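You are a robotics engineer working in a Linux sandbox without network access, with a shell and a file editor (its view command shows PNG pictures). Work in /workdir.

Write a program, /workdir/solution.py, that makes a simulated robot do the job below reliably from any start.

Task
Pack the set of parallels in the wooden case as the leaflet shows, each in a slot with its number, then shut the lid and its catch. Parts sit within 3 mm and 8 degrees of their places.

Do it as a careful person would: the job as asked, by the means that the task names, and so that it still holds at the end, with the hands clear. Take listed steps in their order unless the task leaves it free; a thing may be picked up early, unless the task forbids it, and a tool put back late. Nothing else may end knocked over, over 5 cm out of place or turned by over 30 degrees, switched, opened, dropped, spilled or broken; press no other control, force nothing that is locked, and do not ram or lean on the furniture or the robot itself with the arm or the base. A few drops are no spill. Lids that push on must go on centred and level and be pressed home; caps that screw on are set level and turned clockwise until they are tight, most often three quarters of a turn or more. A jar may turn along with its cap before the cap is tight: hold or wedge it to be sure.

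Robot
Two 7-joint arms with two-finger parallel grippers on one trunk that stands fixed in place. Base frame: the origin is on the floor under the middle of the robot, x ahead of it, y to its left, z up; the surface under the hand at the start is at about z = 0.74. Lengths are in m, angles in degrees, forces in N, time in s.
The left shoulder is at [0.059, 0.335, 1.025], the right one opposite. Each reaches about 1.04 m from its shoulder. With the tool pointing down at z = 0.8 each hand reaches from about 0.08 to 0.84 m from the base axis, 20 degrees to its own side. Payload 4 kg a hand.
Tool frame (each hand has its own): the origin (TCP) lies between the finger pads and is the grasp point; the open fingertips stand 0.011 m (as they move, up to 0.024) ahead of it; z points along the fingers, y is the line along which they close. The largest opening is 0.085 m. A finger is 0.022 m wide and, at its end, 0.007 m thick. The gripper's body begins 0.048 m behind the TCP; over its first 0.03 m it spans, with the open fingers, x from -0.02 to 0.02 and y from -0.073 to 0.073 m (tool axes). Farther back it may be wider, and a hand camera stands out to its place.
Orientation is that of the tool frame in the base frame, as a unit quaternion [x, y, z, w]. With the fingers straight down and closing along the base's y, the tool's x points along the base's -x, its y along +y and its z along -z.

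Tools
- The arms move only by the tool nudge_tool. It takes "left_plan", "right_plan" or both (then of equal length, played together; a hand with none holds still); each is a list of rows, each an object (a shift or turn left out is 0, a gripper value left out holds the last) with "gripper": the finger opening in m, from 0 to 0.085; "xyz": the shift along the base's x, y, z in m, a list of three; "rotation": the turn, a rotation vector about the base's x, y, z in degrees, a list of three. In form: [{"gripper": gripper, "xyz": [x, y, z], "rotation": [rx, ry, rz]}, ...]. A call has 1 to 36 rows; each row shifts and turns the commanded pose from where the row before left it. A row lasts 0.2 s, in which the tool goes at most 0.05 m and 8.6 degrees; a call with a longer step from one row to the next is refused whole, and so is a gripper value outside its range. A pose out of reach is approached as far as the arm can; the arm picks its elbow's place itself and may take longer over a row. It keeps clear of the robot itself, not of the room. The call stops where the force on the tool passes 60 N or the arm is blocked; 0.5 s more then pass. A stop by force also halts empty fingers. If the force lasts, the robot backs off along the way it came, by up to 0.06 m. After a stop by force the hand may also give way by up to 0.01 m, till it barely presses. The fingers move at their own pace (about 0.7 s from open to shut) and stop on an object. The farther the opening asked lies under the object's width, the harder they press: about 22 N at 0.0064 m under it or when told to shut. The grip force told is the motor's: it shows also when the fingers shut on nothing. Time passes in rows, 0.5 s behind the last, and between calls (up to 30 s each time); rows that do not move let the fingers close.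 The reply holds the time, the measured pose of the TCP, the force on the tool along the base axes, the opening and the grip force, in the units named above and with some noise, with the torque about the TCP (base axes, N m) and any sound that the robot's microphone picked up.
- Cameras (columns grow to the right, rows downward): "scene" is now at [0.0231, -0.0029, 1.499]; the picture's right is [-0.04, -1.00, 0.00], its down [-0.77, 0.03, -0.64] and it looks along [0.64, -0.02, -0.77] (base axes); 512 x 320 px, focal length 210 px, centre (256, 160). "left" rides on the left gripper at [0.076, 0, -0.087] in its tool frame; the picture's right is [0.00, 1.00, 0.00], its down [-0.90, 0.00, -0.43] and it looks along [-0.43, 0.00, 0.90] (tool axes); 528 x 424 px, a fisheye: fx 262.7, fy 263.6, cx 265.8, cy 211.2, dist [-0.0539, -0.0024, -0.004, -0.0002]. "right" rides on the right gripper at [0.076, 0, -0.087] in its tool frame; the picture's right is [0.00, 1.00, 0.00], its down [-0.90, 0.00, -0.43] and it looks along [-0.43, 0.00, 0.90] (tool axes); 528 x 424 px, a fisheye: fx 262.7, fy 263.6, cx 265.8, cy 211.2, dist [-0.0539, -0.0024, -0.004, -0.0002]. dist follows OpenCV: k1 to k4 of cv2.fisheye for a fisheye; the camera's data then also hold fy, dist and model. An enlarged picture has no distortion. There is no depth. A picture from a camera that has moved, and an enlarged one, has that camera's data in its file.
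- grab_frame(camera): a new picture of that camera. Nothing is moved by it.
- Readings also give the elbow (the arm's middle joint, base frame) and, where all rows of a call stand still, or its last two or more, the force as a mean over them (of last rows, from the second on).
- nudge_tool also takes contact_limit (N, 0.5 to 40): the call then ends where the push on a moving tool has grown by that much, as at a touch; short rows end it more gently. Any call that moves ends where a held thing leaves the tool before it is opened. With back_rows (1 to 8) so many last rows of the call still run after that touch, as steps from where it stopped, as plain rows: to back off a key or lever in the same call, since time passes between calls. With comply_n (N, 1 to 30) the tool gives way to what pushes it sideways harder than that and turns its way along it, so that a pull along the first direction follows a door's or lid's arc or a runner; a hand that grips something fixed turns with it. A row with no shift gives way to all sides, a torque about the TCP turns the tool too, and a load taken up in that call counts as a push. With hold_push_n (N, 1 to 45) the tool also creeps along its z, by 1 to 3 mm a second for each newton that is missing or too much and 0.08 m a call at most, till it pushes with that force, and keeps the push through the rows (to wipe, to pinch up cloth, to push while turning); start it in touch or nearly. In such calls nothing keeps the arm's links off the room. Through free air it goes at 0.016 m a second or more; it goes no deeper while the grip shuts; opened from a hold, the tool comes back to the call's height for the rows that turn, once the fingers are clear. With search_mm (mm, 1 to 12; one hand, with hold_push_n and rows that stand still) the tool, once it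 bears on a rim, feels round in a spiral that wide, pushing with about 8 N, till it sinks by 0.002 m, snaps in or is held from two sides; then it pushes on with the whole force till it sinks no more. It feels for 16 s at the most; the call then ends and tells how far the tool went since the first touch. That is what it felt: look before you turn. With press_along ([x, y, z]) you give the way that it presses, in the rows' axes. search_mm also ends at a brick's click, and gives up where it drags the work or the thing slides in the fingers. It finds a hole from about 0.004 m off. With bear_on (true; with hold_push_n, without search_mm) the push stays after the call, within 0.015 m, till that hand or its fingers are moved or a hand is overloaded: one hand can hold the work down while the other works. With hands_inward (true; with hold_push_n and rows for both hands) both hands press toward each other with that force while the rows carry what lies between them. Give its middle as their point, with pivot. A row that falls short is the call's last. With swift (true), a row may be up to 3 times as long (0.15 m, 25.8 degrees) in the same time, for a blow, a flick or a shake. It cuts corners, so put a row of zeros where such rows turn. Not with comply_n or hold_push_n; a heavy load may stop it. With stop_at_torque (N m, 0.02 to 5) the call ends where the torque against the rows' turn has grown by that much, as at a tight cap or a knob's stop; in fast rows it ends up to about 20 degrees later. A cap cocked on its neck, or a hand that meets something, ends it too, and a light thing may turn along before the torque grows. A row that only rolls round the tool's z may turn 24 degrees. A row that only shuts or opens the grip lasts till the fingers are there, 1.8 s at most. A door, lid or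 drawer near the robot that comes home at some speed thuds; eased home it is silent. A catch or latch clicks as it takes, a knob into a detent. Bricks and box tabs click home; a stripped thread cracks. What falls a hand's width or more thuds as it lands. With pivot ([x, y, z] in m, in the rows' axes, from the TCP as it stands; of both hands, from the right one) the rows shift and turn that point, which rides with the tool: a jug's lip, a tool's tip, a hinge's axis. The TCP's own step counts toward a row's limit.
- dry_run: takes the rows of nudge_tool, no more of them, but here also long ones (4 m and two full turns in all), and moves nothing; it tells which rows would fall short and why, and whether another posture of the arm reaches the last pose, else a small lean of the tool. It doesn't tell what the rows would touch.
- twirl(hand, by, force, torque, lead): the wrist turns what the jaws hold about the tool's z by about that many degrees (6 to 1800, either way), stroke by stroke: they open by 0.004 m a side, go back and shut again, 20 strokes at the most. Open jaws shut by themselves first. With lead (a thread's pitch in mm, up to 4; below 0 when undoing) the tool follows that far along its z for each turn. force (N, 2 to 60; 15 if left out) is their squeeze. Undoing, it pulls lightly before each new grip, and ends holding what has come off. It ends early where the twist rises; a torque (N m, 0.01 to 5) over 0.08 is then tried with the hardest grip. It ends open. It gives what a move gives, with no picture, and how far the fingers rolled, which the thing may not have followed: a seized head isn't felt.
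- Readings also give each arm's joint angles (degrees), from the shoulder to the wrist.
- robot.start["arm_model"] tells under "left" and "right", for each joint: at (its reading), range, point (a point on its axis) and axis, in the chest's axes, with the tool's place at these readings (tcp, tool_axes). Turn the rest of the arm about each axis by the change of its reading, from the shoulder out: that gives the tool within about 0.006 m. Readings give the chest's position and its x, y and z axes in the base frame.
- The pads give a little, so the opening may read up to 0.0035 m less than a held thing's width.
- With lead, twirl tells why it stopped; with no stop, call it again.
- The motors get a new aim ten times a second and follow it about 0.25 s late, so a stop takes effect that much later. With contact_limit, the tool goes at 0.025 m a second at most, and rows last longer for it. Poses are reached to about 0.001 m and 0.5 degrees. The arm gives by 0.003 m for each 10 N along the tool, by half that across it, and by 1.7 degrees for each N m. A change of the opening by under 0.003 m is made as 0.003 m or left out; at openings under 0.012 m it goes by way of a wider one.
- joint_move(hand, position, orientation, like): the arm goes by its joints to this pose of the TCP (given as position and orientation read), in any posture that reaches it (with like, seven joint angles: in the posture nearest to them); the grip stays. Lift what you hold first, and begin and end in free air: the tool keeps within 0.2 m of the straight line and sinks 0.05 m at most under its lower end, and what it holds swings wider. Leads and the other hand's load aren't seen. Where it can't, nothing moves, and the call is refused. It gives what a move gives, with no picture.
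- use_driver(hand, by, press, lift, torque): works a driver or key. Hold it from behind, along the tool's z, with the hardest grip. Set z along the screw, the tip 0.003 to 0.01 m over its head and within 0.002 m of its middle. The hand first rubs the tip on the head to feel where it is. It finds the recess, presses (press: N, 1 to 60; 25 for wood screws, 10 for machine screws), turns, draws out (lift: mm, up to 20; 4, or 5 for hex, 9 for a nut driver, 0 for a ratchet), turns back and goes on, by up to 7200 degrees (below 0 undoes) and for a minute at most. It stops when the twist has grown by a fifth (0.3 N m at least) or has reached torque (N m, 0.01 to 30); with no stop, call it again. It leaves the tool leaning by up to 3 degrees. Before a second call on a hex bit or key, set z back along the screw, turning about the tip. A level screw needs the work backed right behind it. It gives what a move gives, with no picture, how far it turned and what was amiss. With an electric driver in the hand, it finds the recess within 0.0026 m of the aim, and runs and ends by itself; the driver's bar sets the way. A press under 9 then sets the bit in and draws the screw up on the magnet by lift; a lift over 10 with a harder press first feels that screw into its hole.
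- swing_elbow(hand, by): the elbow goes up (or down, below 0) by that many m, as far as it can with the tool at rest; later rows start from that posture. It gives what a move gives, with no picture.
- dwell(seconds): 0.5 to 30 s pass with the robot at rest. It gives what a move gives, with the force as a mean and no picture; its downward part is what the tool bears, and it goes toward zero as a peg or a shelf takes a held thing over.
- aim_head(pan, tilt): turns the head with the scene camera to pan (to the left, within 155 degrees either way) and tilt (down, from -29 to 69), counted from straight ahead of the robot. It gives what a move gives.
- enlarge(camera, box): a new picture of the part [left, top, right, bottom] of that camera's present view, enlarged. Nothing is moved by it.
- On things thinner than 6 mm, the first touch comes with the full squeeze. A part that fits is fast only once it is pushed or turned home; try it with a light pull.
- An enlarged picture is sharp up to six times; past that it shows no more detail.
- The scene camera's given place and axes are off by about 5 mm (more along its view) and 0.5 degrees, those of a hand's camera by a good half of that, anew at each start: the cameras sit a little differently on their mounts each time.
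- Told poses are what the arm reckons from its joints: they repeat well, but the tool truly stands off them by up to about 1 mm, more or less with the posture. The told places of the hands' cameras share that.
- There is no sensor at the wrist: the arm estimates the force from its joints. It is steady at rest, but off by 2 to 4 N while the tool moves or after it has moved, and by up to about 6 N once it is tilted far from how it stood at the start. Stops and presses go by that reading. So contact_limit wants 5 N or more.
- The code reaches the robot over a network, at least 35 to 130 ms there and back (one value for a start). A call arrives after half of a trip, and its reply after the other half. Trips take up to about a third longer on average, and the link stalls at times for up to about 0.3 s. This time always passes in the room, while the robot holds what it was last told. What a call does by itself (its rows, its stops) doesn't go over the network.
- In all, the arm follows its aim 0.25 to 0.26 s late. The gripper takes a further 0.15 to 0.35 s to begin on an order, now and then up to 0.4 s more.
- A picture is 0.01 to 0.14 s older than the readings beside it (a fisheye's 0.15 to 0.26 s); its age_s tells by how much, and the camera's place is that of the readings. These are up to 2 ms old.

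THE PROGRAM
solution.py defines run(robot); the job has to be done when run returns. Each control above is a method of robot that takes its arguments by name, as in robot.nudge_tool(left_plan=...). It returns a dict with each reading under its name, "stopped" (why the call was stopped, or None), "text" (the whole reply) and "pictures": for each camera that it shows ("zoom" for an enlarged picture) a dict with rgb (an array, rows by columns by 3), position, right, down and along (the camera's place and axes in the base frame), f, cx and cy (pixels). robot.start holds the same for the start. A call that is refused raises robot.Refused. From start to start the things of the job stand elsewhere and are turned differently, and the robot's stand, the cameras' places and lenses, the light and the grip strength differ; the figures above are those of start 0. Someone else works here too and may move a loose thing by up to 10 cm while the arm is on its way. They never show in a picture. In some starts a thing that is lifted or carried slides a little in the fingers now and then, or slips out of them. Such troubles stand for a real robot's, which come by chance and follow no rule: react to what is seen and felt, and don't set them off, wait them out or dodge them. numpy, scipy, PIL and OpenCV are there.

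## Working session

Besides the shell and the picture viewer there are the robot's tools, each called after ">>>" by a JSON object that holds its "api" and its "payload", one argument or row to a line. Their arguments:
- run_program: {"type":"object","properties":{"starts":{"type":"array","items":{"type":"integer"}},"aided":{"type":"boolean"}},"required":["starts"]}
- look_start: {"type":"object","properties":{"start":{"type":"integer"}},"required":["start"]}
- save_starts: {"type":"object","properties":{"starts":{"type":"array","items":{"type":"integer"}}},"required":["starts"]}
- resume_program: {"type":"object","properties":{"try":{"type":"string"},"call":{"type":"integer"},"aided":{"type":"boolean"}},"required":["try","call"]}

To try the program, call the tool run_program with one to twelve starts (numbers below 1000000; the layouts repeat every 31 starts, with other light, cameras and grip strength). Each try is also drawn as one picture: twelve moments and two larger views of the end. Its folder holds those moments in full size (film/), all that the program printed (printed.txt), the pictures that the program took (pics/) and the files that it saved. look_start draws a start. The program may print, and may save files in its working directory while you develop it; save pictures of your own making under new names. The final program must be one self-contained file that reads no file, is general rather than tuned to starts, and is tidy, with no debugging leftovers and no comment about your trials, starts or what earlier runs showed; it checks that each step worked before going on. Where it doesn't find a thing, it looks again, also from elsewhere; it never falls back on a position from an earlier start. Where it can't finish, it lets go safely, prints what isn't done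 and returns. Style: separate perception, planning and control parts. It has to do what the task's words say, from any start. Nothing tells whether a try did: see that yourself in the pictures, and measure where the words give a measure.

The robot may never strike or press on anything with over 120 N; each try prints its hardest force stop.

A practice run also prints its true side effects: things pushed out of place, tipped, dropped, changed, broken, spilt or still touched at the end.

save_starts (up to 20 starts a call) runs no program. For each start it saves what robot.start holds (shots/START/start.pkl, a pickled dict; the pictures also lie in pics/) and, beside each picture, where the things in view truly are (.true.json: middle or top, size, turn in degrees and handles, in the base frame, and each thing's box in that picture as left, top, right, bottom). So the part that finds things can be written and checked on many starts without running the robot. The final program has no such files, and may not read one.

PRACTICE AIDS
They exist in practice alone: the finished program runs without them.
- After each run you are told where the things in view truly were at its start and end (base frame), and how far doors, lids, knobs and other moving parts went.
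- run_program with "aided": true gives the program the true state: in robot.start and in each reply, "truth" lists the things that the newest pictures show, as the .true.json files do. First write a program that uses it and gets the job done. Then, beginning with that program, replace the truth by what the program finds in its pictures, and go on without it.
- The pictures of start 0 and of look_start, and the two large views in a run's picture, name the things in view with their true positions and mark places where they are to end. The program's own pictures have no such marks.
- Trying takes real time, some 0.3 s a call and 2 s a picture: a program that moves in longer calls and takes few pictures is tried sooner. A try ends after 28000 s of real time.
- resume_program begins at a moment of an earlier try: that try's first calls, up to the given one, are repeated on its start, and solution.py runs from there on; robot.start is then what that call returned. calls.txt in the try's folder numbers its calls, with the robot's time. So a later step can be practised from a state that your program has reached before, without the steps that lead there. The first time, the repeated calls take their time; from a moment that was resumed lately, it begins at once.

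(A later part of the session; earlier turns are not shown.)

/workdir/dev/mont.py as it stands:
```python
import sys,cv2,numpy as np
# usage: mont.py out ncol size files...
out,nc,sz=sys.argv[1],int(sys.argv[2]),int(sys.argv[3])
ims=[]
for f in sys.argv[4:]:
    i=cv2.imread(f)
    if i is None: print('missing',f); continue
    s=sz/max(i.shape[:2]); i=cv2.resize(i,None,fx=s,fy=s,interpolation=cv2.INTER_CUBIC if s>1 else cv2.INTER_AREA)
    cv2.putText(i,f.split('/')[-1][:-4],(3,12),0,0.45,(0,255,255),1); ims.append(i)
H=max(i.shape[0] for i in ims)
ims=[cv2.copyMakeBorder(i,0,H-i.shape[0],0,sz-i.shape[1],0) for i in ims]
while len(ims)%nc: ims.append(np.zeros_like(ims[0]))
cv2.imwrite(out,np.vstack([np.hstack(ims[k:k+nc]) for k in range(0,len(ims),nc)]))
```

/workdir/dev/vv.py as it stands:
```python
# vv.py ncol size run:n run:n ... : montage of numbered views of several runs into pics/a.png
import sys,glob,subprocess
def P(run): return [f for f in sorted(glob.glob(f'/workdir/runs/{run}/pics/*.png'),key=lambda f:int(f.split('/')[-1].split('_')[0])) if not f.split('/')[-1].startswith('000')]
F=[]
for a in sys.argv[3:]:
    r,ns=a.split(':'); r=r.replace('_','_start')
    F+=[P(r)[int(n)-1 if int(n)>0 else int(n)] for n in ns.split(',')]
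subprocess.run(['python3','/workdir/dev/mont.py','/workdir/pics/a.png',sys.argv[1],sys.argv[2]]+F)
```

View /workdir/pics/a.png

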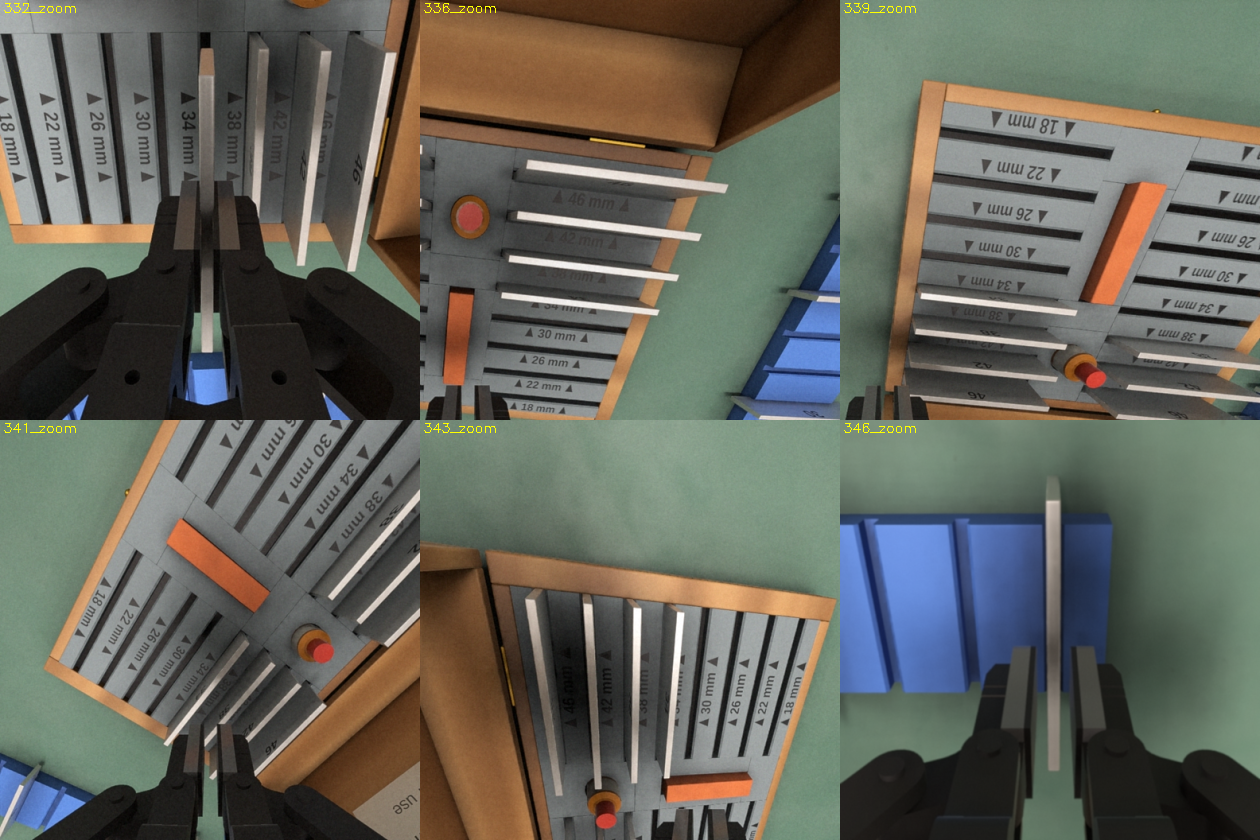

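```bash
cd /workdir && export OMP_NUM_THREADS=1 && awk '$1>300 && $1<470 || $1>850 && $1<1040' runs/037_start278/log.txt | grep -v "held\|stage\|  case" | cut -c1-200; python3 dev/vv.py 4 330 037_278:43,44,47,51,55,59,60,112,116,117,120,121; ls dev
```

```text
 306.3 v041   seated [0.62 0.3  0.37 0.24 0.42 0.2 ]
 310.6 v042 TAKE 42 mm parallel left [0.9, 0.4, -0.3, -0.0, -0.0, 0.1] 0.6 cost 1.24 grip [0.0, 0.0, 3.9]
 314.2 v042   pinch 0.004 [0.4 0.  0.1]
 317.9 v042 TROUBLE the 42 mm parallel slipped out of the fingers
 330.9 v046   guess 42 mm parallel 0.46 0.4 [0.763 0.246 0.768] [-0.    0.21  0.98] 0.99 True
 330.9 v046   guess 42 mm parallel 0.35 0.4 [0.763 0.245 0.768] [ 0.01 -0.21  0.98] 0.99 True
 330.9 v046   guess 42 mm parallel 0.33 0.4 [0.763 0.245 0.767] [-0.    0.21  0.98] 0.99 True
 330.9 v046   guess 42 mm parallel 0.21 0.18 [0.864 0.171 0.821] [-0.  0. -1.] 0.05 True
 330.9 v046   guess 42 mm parallel 0.2 0.26 [0.77  0.246 0.767] [-0.    0.1   0.99] 0.99 True
 330.9 v046   guess 42 mm parallel 0.19 0.19 [0.864 0.195 0.821] [-0. -0. -1.] 0.1 True
 330.9 v046 FOUND 42 mm parallel near [0.76   0.2452] 4 moved []
 347.1 v047 TAKE 42 mm parallel right [0.2, 0.8, -0.0, -0.0, -0.0, -0.0] 0.62 cost 0.95 grip [0.0, 0.0, 3.9]
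 350.8 v047   pinch 0.004 [-0.1 -0.6  1. ]
 368.1 v049   seat [1.1, 0.2, 0.1, 0.2, 0.2, 0.1] [-0.5 -1.3  1.2]
 373.6 v050   seated [0.59 0.3  0.36 0.13 0.26 0.51]
 388.7 v050 PUSH behind [  0. -67.   0.] tool z [ 0.24 -0.24 -0.94] went [  0. -16.   0.] [-0.2 -1.4  0. ]
 389.9 v050 TROUBLE the 42 mm parallel had to be pushed
 398.1 v054   guess 42 mm parallel 0.51 0.43 [0.763 0.227 0.767] [0.   0.23 0.97] 0.97 True
 398.1 v054   guess 42 mm parallel 0.45 0.42 [0.763 0.227 0.767] [0.   0.24 0.97] 0.98 True
 398.1 v054   guess 42 mm parallel 0.4 0.42 [0.763 0.227 0.768] [ 0.   -0.24  0.97] 0.97 True
 398.1 v054   guess 42 mm parallel 0.38 0.42 [0.763 0.227 0.767] [0.   0.24 0.97] 0.97 True
 398.1 v054   guess 42 mm parallel 0.32 0.42 [0.764 0.227 0.768] [-0.01 -0.22  0.98] 0.93 True
 398.1 v054   guess 42 mm parallel 0.28 0.4 [0.763 0.226 0.767] [ 0.01 -0.24  0.97] 0.98 True
 398.1 v054 FOUND 42 mm parallel near [0.7635 0.2328] 4 moved []
 415.3 v054 PUSH behind [  0. -47.   0.] tool z [ 0.24 -0.24 -0.94] went [  2. -28.   4.] [-1.   1.4  0.2]
 416.5 v054 TROUBLE the 42 mm parallel had to be pushed
 425.3 v058   guess 42 mm parallel 0.46 0.49 [0.763 0.208 0.768] [0.15 0.25 0.96] 0.93 True
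 425.3 v058   guess 42 mm parallel 0.42 0.48 [0.764 0.207 0.767] [-0.15 -0.22  0.96] 0.96 True
 425.3 v058   guess 42 mm parallel 0.41 0.49 [0.764 0.207 0.767] [0.14 0.24 0.96] 0.96 True
 425.3 v058   guess 42 mm parallel 0.31 0.48 [0.764 0.207 0.768] [-0.14 -0.22  0.97] 0.93 True
 425.3 v058   guess 42 mm parallel 0.3 0.47 [0.764 0.207 0.767] [-0.13 -0.22  0.97] 0.96 True
 425.3 v058   guess 42 mm parallel 0.25 0.17 [0.764 0.206 0.767] [0.01 0.23 0.97] 0.69 True
 425.3 v058 FOUND 42 mm parallel near [0.7647 0.2045] 4 moved []
 445.2 v058 PUSH behind [ -1. -47.   0.] tool z [ 0.23 -0.25 -0.94] went [ -2. -47.   0.] [-1.9  0.9  1.7]
 447.1 v058 TROUBLE the 42 mm parallel had to be pushed
 464.4 v062   guess 42 mm parallel 0.47 0.5 [0.764 0.178 0.765] [-0.1  -0.26  0.96] 0.98 True
 464.4 v062   guess 42 mm parallel 0.46 0.5 [0.764 0.177 0.764] [0.09 0.26 0.96] 1.0 True
 464.4 v062   guess 42 mm parallel 0.45 0.5 [0.764 0.177 0.764] [-0.09 -0.26  0.96] 1.0 True
 464.4 v062   guess 42 mm parallel 0.33 0.5 [0.764 0.177 0.766] [0.1  0.26 0.96] 0.97 True
 464.4 v062   guess 42 mm parallel 0.29 0.38 [0.763 0.177 0.767] [-0.05 -0.25  0.97] 0.92 True
 464.4 v062   guess 42 mm parallel 0.23 0.44 [0.764 0.177 0.765] [-0.08 -0.22  0.97] 0.96 True
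 464.4 v062 FOUND 42 mm parallel near [0.7621 0.17  ] 4 moved []
 464.4 v062 TROUBLE the 42 mm parallel could not be packed
 852.6 v111   seated [0.63 0.31 0.38 0.4 ]
 860.4 v112 TAKE 18 mm parallel left [-0.2, -0.2, -0.1, -0.0, -0.0, -0.1] 0.73 cost 1.87 grip [-4.2, 0.0, 17.0]
 864.1 v112   pinch 0.004 [-1.   1.3 -0.3]
 880.4 v114   seat [1.3, 0.1, 0.9, 0.4, 0.3, -0.2] [-6.   1.2 12.4]
 887.4 v115   seated [0.62 0.28 0.35 0.29]
 899.4 v115 PUSH behind [  0. -47.   0.] tool z [ 0.24 -0.24 -0.94] went [ -0. -47.   1.] [-0.2  1.3  1. ]
 900.6 v115 TROUBLE the 42 mm parallel had to be pushed
 918.0 v119   guess 42 mm parallel 0.64 0.61 [0.773 0.152 0.742] [-0.  1. -0.] 0.99 True
 918.0 v119   guess 42 mm parallel 0.6 0.62 [0.773 0.152 0.742] [-0.  1.  0.] 0.99 True
 918.0 v119   guess 42 mm parallel 0.58 0.6 [0.773 0.152 0.742] [-0.  1.  0.] 0.99 True
 918.0 v119   guess 42 mm parallel 0.57 0.6 [0.773 0.152 0.742] [-0.  1.  0.] 0.99 True
 918.0 v119   guess 42 mm parallel 0.56 0.6 [0.773 0.152 0.742] [0. 1. 0.] 0.99 True
 918.0 v119   guess 42 mm parallel 0.48 0.62 [0.773 0.152 0.742] [ 0.  1. -0.] 0.99 True
 918.0 v119 FOUND 42 mm parallel near [0.7636 0.1397] 4 moved []
 937.2 v119 PUSH drag [-30.   3.   0.] tool z [ 0.22 -0.26 -0.94] went [-27.   2.  -1.] [0.8 0.4 5.2]
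 938.4 v119 TROUBLE the 42 mm parallel had to be pushed
 955.8 v123   guess 42 mm parallel 0.66 0.65 [0.745 0.155 0.742] [-0.  1. -0.] 0.99 True
 955.8 v123   guess 42 mm parallel 0.65 0.65 [0.746 0.155 0.742] [ 0.  1. -0.] 0.99 True
 955.8 v123   guess 42 mm parallel 0.63 0.66 [0.746 0.155 0.742] [-0.  1.  0.] 0.99 True
 955.8 v123   guess 42 mm parallel 0.63 0.65 [0.746 0.155 0.742] [ 0.  1. -0.] 0.99 True
 955.8 v123   guess 42 mm parallel 0.59 0.66 [0.746 0.155 0.742] [-0.  1. -0.] 0.99 True
 955.8 v123   guess 42 mm parallel 0.57 0.6 [0.745 0.155 0.744] [0.03 0.99 0.1 ] 0.96 True
 955.8 v123 FOUND 42 mm parallel near [0.7519 0.1536] 4 moved []
 967.6 v124 TAKE 42 mm parallel left [0.0, -0.1, 0.1, -0.0, 0.0, -0.0] 0.78 cost 4.26 grip [3.8, 21.8, -21.0]
 971.8 v124   pinch 0.042 [-0.7 -0.1  0.3]
 991.2 v125 TAKE 42 mm parallel right [-0.1, 0.8, -0.2, -0.3, 0.7, -0.0] 0.61 cost 2.13 grip [32.0, 0.0, 3.9]
 995.2 v125   pinch 0.004 [-1.1 -1.5  0.9]
1025.4 v127   seat [0.8, 0.1, 0.3, -0.4, 0.3, -0.0] [ 0.1 -2.   1.2]
1031.1 v128   seated [0.63 0.41 0.5  0.14 0.51 0.19]
build.sh
cfg.py
chk.py
drops.py
ed.py
exp1.py
exp2.py
exp3.py
exp4.py
exp5.py
exp6.py
explore_base.py
final.py
geo.py
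heldtest.py
layouts.py
lib.py
log.py
metro.py
mkresume.py
mont.py
names.py
odd.py
p1.py
p2.py
p3.py
p4.py
pt.sh
rec.sh
routes.py
scenes.py
sim.py
state.py
vs.py
vv.py
```

View /workdir/pics/a.png

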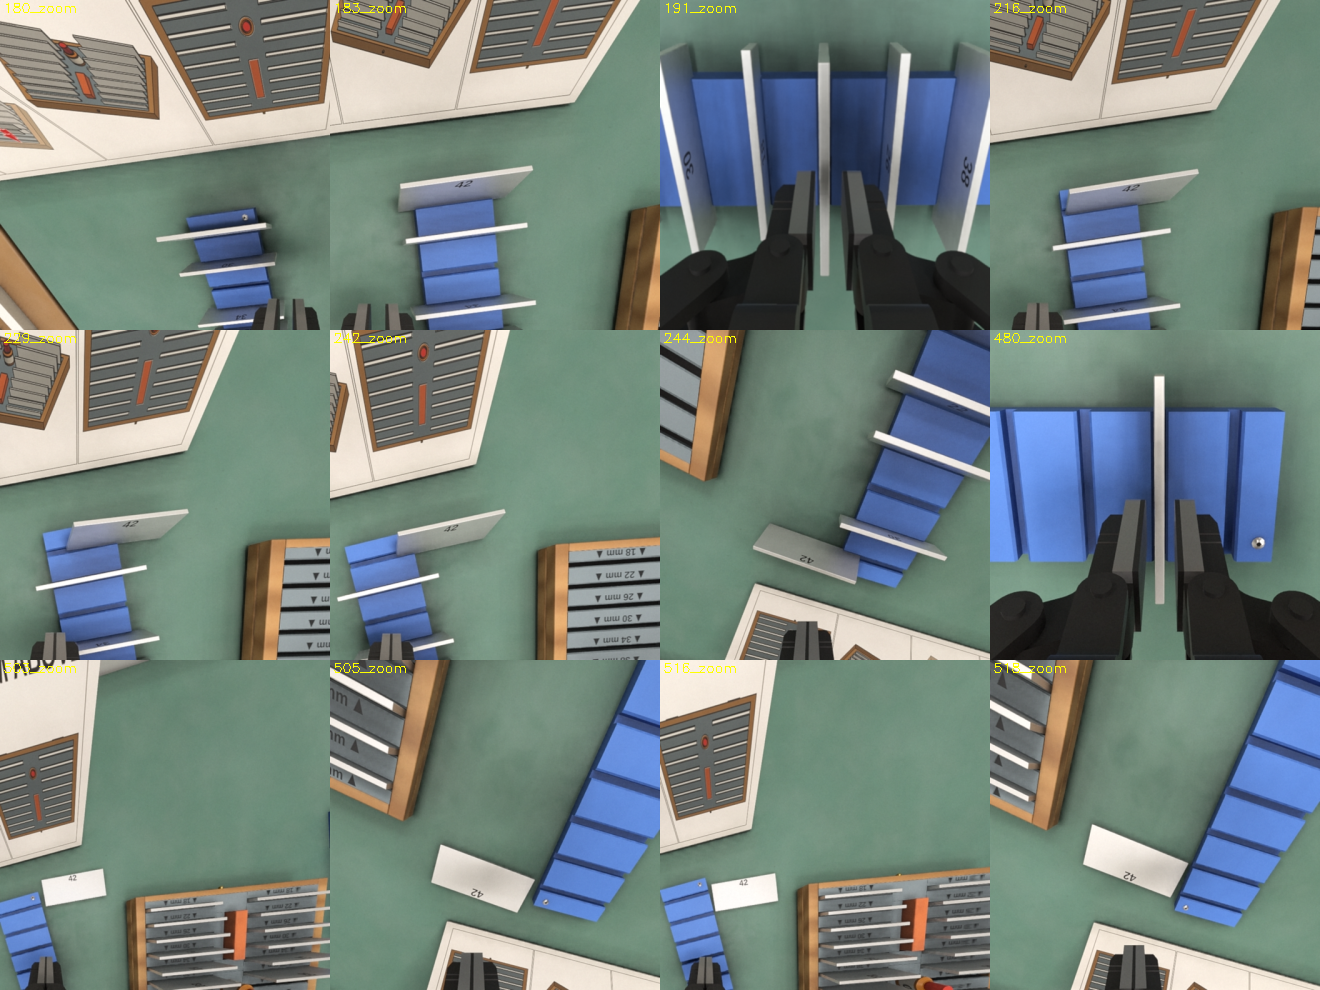

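```bash
cd /workdir
cat dev/pt.sh dev/scenes.py | head -70; grep -c FOUND runs/0{26,27,31,32,33,36,37}_*/log.txt | awk -F: '{s+=$2} END {print s}'; grep "FOUND.*parallel" runs/0{19,20,21,22,26,27,31,32,33,36,37}_*/log.txt | wc -l; sed -n 1,127p src/12_see_parts.py
```

```text
#!/bin/bash
export OMP_NUM_THREADS=1
python3 /tmp/p1.py 0 2 "$@" > /tmp/o1 2>&1 & python3 /tmp/p1.py 1 2 "$@" > /tmp/o2 2>&1; wait
if [ $# -gt 1 ]; then cat /tmp/o1 /tmp/o2 | sed 's/array//g; s/np.float64//g; s/np.True_/T/; s/np.False_/F/; s/ mm parallel//; s/[(),]//g; s/  */ /g'; else cat /tmp/o1 /tmp/o2 | sort -V | paste - - -; fi
# scenes(): the searches of harness runs, with the truth of the searched kind
exec(open('/workdir/dev/lib.py').read())
import re,ast,time
def scenes(*runs):
    for pat in runs:
        for d in sorted(glob.glob(f'/workdir/runs/{pat}*')):
            run=d.split('/')[-1]
            for l in open(d+'/log.txt'):
                m=re.match(r'\s*([\d.]+) v(\d+) FOUND (.*) near \[\s*(\S+)\s+(\S+?)\s*\] (\d+) .* TRUE (.*)',l)
                if m and float(m[1])>121:
                    n,c=int(m[2]),int(m[6]); yield run,list(range(n-c+1,n+1)),KINDS[m[3]],np.array([float(m[4]),float(m[5]),INSERT_Z]),ast.literal_eval(m[7])
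if __name__=='__main__' and sys.argv[0].endswith('scenes.py'):
    for run,ns,kind,near,truth in scenes(*sys.argv[1:]):
        b=vload(run,ns[-1])[0].bench
        t=[t for t in truth if all(np.linalg.norm(p.box().frame.p-t[0])>0.003 for p in b.parts if p.kind is kind)]
        t=sorted(t,key=lambda t:np.linalg.norm((t[0]-near)[:2]))[:1]
        print(run[4:],ns[-1],kind.name[:6],t and (round(np.linalg.norm((t[0][0]-near)[:2])*1000),t[0][0][2],t[0][2]),end=' | ')
849
731
# ---- the bench and the loose parts ----------------------------------------------------
def blobs(mask, least):
    count, labels, stats, _ = cv2.connectedComponentsWithStats(mask.astype(np.uint8))
    return [labels == k for k in range(1, count) if stats[k, cv2.CC_STAT_AREA] >= least]


def footprint(points):
    """The least level rectangle around some points: its frame, length and width."""
    middle, spans, angle = cv2.minAreaRect(points[:, :2].astype(np.float32))
    yaw = wrap((angle + (90 if spans[0] < spans[1] else 0)) * DEG, np.pi)
    return Frame.level(*middle, points[0, 2], yaw), max(spans), min(spans)


def blanked(view, image, boxes):
    """A copy of an image of a view, with zeros where the boxes and the fingers show."""
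    image = image.copy()
    for box in list(boxes) + view.fingers:
        pixels = np.clip(view.project(box.points(0.03)), -2000, 2000).astype(np.int32)
        cv2.fillConvexPoly(image, cv2.convexHull(pixels), 0)
    return image


class BenchMap:
    """A picture laid flat on the bench, without the parts of it that some boxes take up."""

    def __init__(self, view, screens):
        self.view = view
        self.patch = Patch(Frame.level(0.67, 0.0, TABLE_Z), (0.42, 0.66), 1.5 * MM)
        rgb = view.colours(self.patch.points)
        clear = blanked(view, np.ones(view.rgb.shape[:2], np.float32), screens)
        self.seen = (view.sample(clear, self.patch.points) > 0.5) & (rgb.max(axis=-1) > 45)
        self.red, self.blue = np.moveaxis(cv2.blur(hues(rgb), (2, 2)) - view.tint, -1, 0)
        self.green = self.seen & (np.hypot(self.red, self.blue) < 0.13)
        self.light = brightness(rgb) - np.median(brightness(rgb)[self.green])

    def racks(self):
        """The blue racks on the green, each with a mark for how well it shows."""
        blue = ~spread(~spread(self.seen & (self.blue > 0.45), 8), 8)
        for blob in blobs(blue, 4000):
            top = self.view.at_height(self.patch.points[blob], TABLE_Z + RACK_SIZE[2])
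            frame, length, width = footprint(top)
            miss = abs(length - RACK_SIZE[0]) + abs(width - RACK_SIZE[1])
            around = spread(blob, 10) & ~spread(blob, 4) & self.seen & (self.blue < 0.4)
            if miss < 0.06 and self.green[around].sum() > 0.4 * around.sum():
                sight = frame.p - self.view.camera.p
                yield 1 - 10 * miss + 0.3 * np.linalg.norm(sight[:2]) / sight[2], frame

    def top(self):
        """Points of the bench that show green."""
        return self.patch.points[~spread(~self.green, 4)][:, :2]

    def leaflet(self, bench):
        """The foot of the leaflet on the bench: its length and a frame at its right end; or None."""
        paper = self.seen & (self.light > 0.25) & (np.hypot(self.red - 0.35, self.blue - 0.08) < 0.2)
        paper &= bench.distance(self.patch.points) < 0
        paper = ~spread(~spread(spread(~spread(~paper, 3), 3), 6), 6)
        sheets = blobs(paper, 2500)
        if not sheets:
            return None
        feet = []
        for axes in (Frame.level(0.0, 0.0, 0.0, yaw * DEG) for yaw in range(-15, 16)):
            points = axes.local(self.patch.points[max(sheets, key=np.sum)])
            feet.append((points[points[:, 0] < points[:, 0].min() + 10 * MM], axes))
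        foot, axes = max(feet, key=lambda foot: len(foot[0]))
        return np.ptp(foot[:, 1]), axes @ Frame(foot.min(axis=0))


def block_outline(kind, height, eye):
    """The edges of a block that an eye sees; the face that looks at it counts the most."""
    half, faces = np.r_[kind.size[:2], height] / 2 - kind.bevel, []
    for axis, sign in itertools.product(range(3), (1, -1)):
        spans = np.delete(np.diag(half), axis, axis=0)
        centre = sign * half[axis] * np.eye(3)[axis] - height / 2 * UP
        sight = unit(eye - centre)
        u, v = spans - np.outer(spans @ sight, sight)
        breadth = 2 * np.linalg.norm(np.cross(u, v)) / max(np.linalg.norm(u), np.linalg.norm(v))
        if sign * sight[axis] > 0 and breadth > 1.5 * MM:
            faces.append((sign * sight[axis], sides(centre + rectangle(1, 1)[:, :2] @ spans)))
    lines = {}
    for rank, (_, edges) in enumerate(sorted(faces, key=lambda face: -face[0])):
        for a, b in edges:
            lines.setdefault(tuple((a + b).round(6)), trace([(a, b)], 4 if rank else 12))
    return np.vstack(list(lines.values()))


def bottle_outline(height, eye):
    """The rims and the flanks of the oil bottle that an eye sees."""
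    cap, body = BOTTLE.top[0] / 2, BOTTLE.size[0] / 2
    outward = np.array([heading(a * DEG) for a in range(0, 360, 15)])
    parts = []
    for radius, depth, whole in ((cap, 0, eye[2] > 0), (cap, CAP_HEIGHT, False),
                                 (body, BOTTLE_SHOULDER, eye[2] > 0), (body, height, eye[2] < -height)):
        rim = np.stack([radius * outward - depth * UP, np.cross(UP, outward)], axis=1)
        parts.append(rim[whole | (outward @ eye > radius)])
    if np.linalg.norm(eye[:2]) > 0.3 * np.linalg.norm(eye):
        across = unit(np.cross(UP, eye))
        parts.append(trace([(s * r * across - a * UP, s * r * across - b * UP) for s in (1, -1)
                            for r, a, b in ((cap, 0, CAP_HEIGHT), (body, BOTTLE_SHOULDER, height))], 5))
    return np.vstack(parts)


def fit_part(views, kind, frame, freedom, screens=(), sunk=0.0):
    """A part's frame near the given one, and how clearly it shows there, from 0 to 1.

    The freedom counts in level axes, x heading the way of the part's.
    """
    level, height = Frame.level(*frame.p, frame.yaw), kind.height - sunk
    tilt, eyes = level.inverse() @ frame, [frame.local(view.camera.p) for view in views]
    outlines = [bottle_outline(height, eye) if kind.is_round else block_outline(kind, height, eye)
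                for eye in eyes]
    fitted, support = fit_outline(views, [o @ tilt.R.T for o in outlines], level, freedom, screens)
    return fitted @ tilt, support.mean()


def fit_held(view, kind, frame):
    """The frame of a part in the fingers: as it was gripped, slid down or, seldom, turned."""
    pads, fits = [box.grown(1.3 * MM) for box in view.fingers[::3]], []
    for drop, freedom, doubt in ((0, leeway(0.8, 0.4, 0.3, 0, 0.15, 0.2), 0.0),
                                 (5, leeway(0.8, 0.4, 1.4, 0, 0.15, 0.2), 0.04),
                                 (3, leeway(2.0, 0.4, 2.5, 0, 3.0, 0.2), 0.15)):
        fitted, clear = fit_part([view], kind, frame.shifted(-drop * MM * UP), freedom, pads)
        fits.append((clear - doubt, fitted))
    log('  held', [(round(c, 2), show(frame.inverse() @ f)) for c, f in fits])
    clear, fitted = max(fits, key=lambda fit: fit[0])
    return fitted if clear > 0.3 else frame
```

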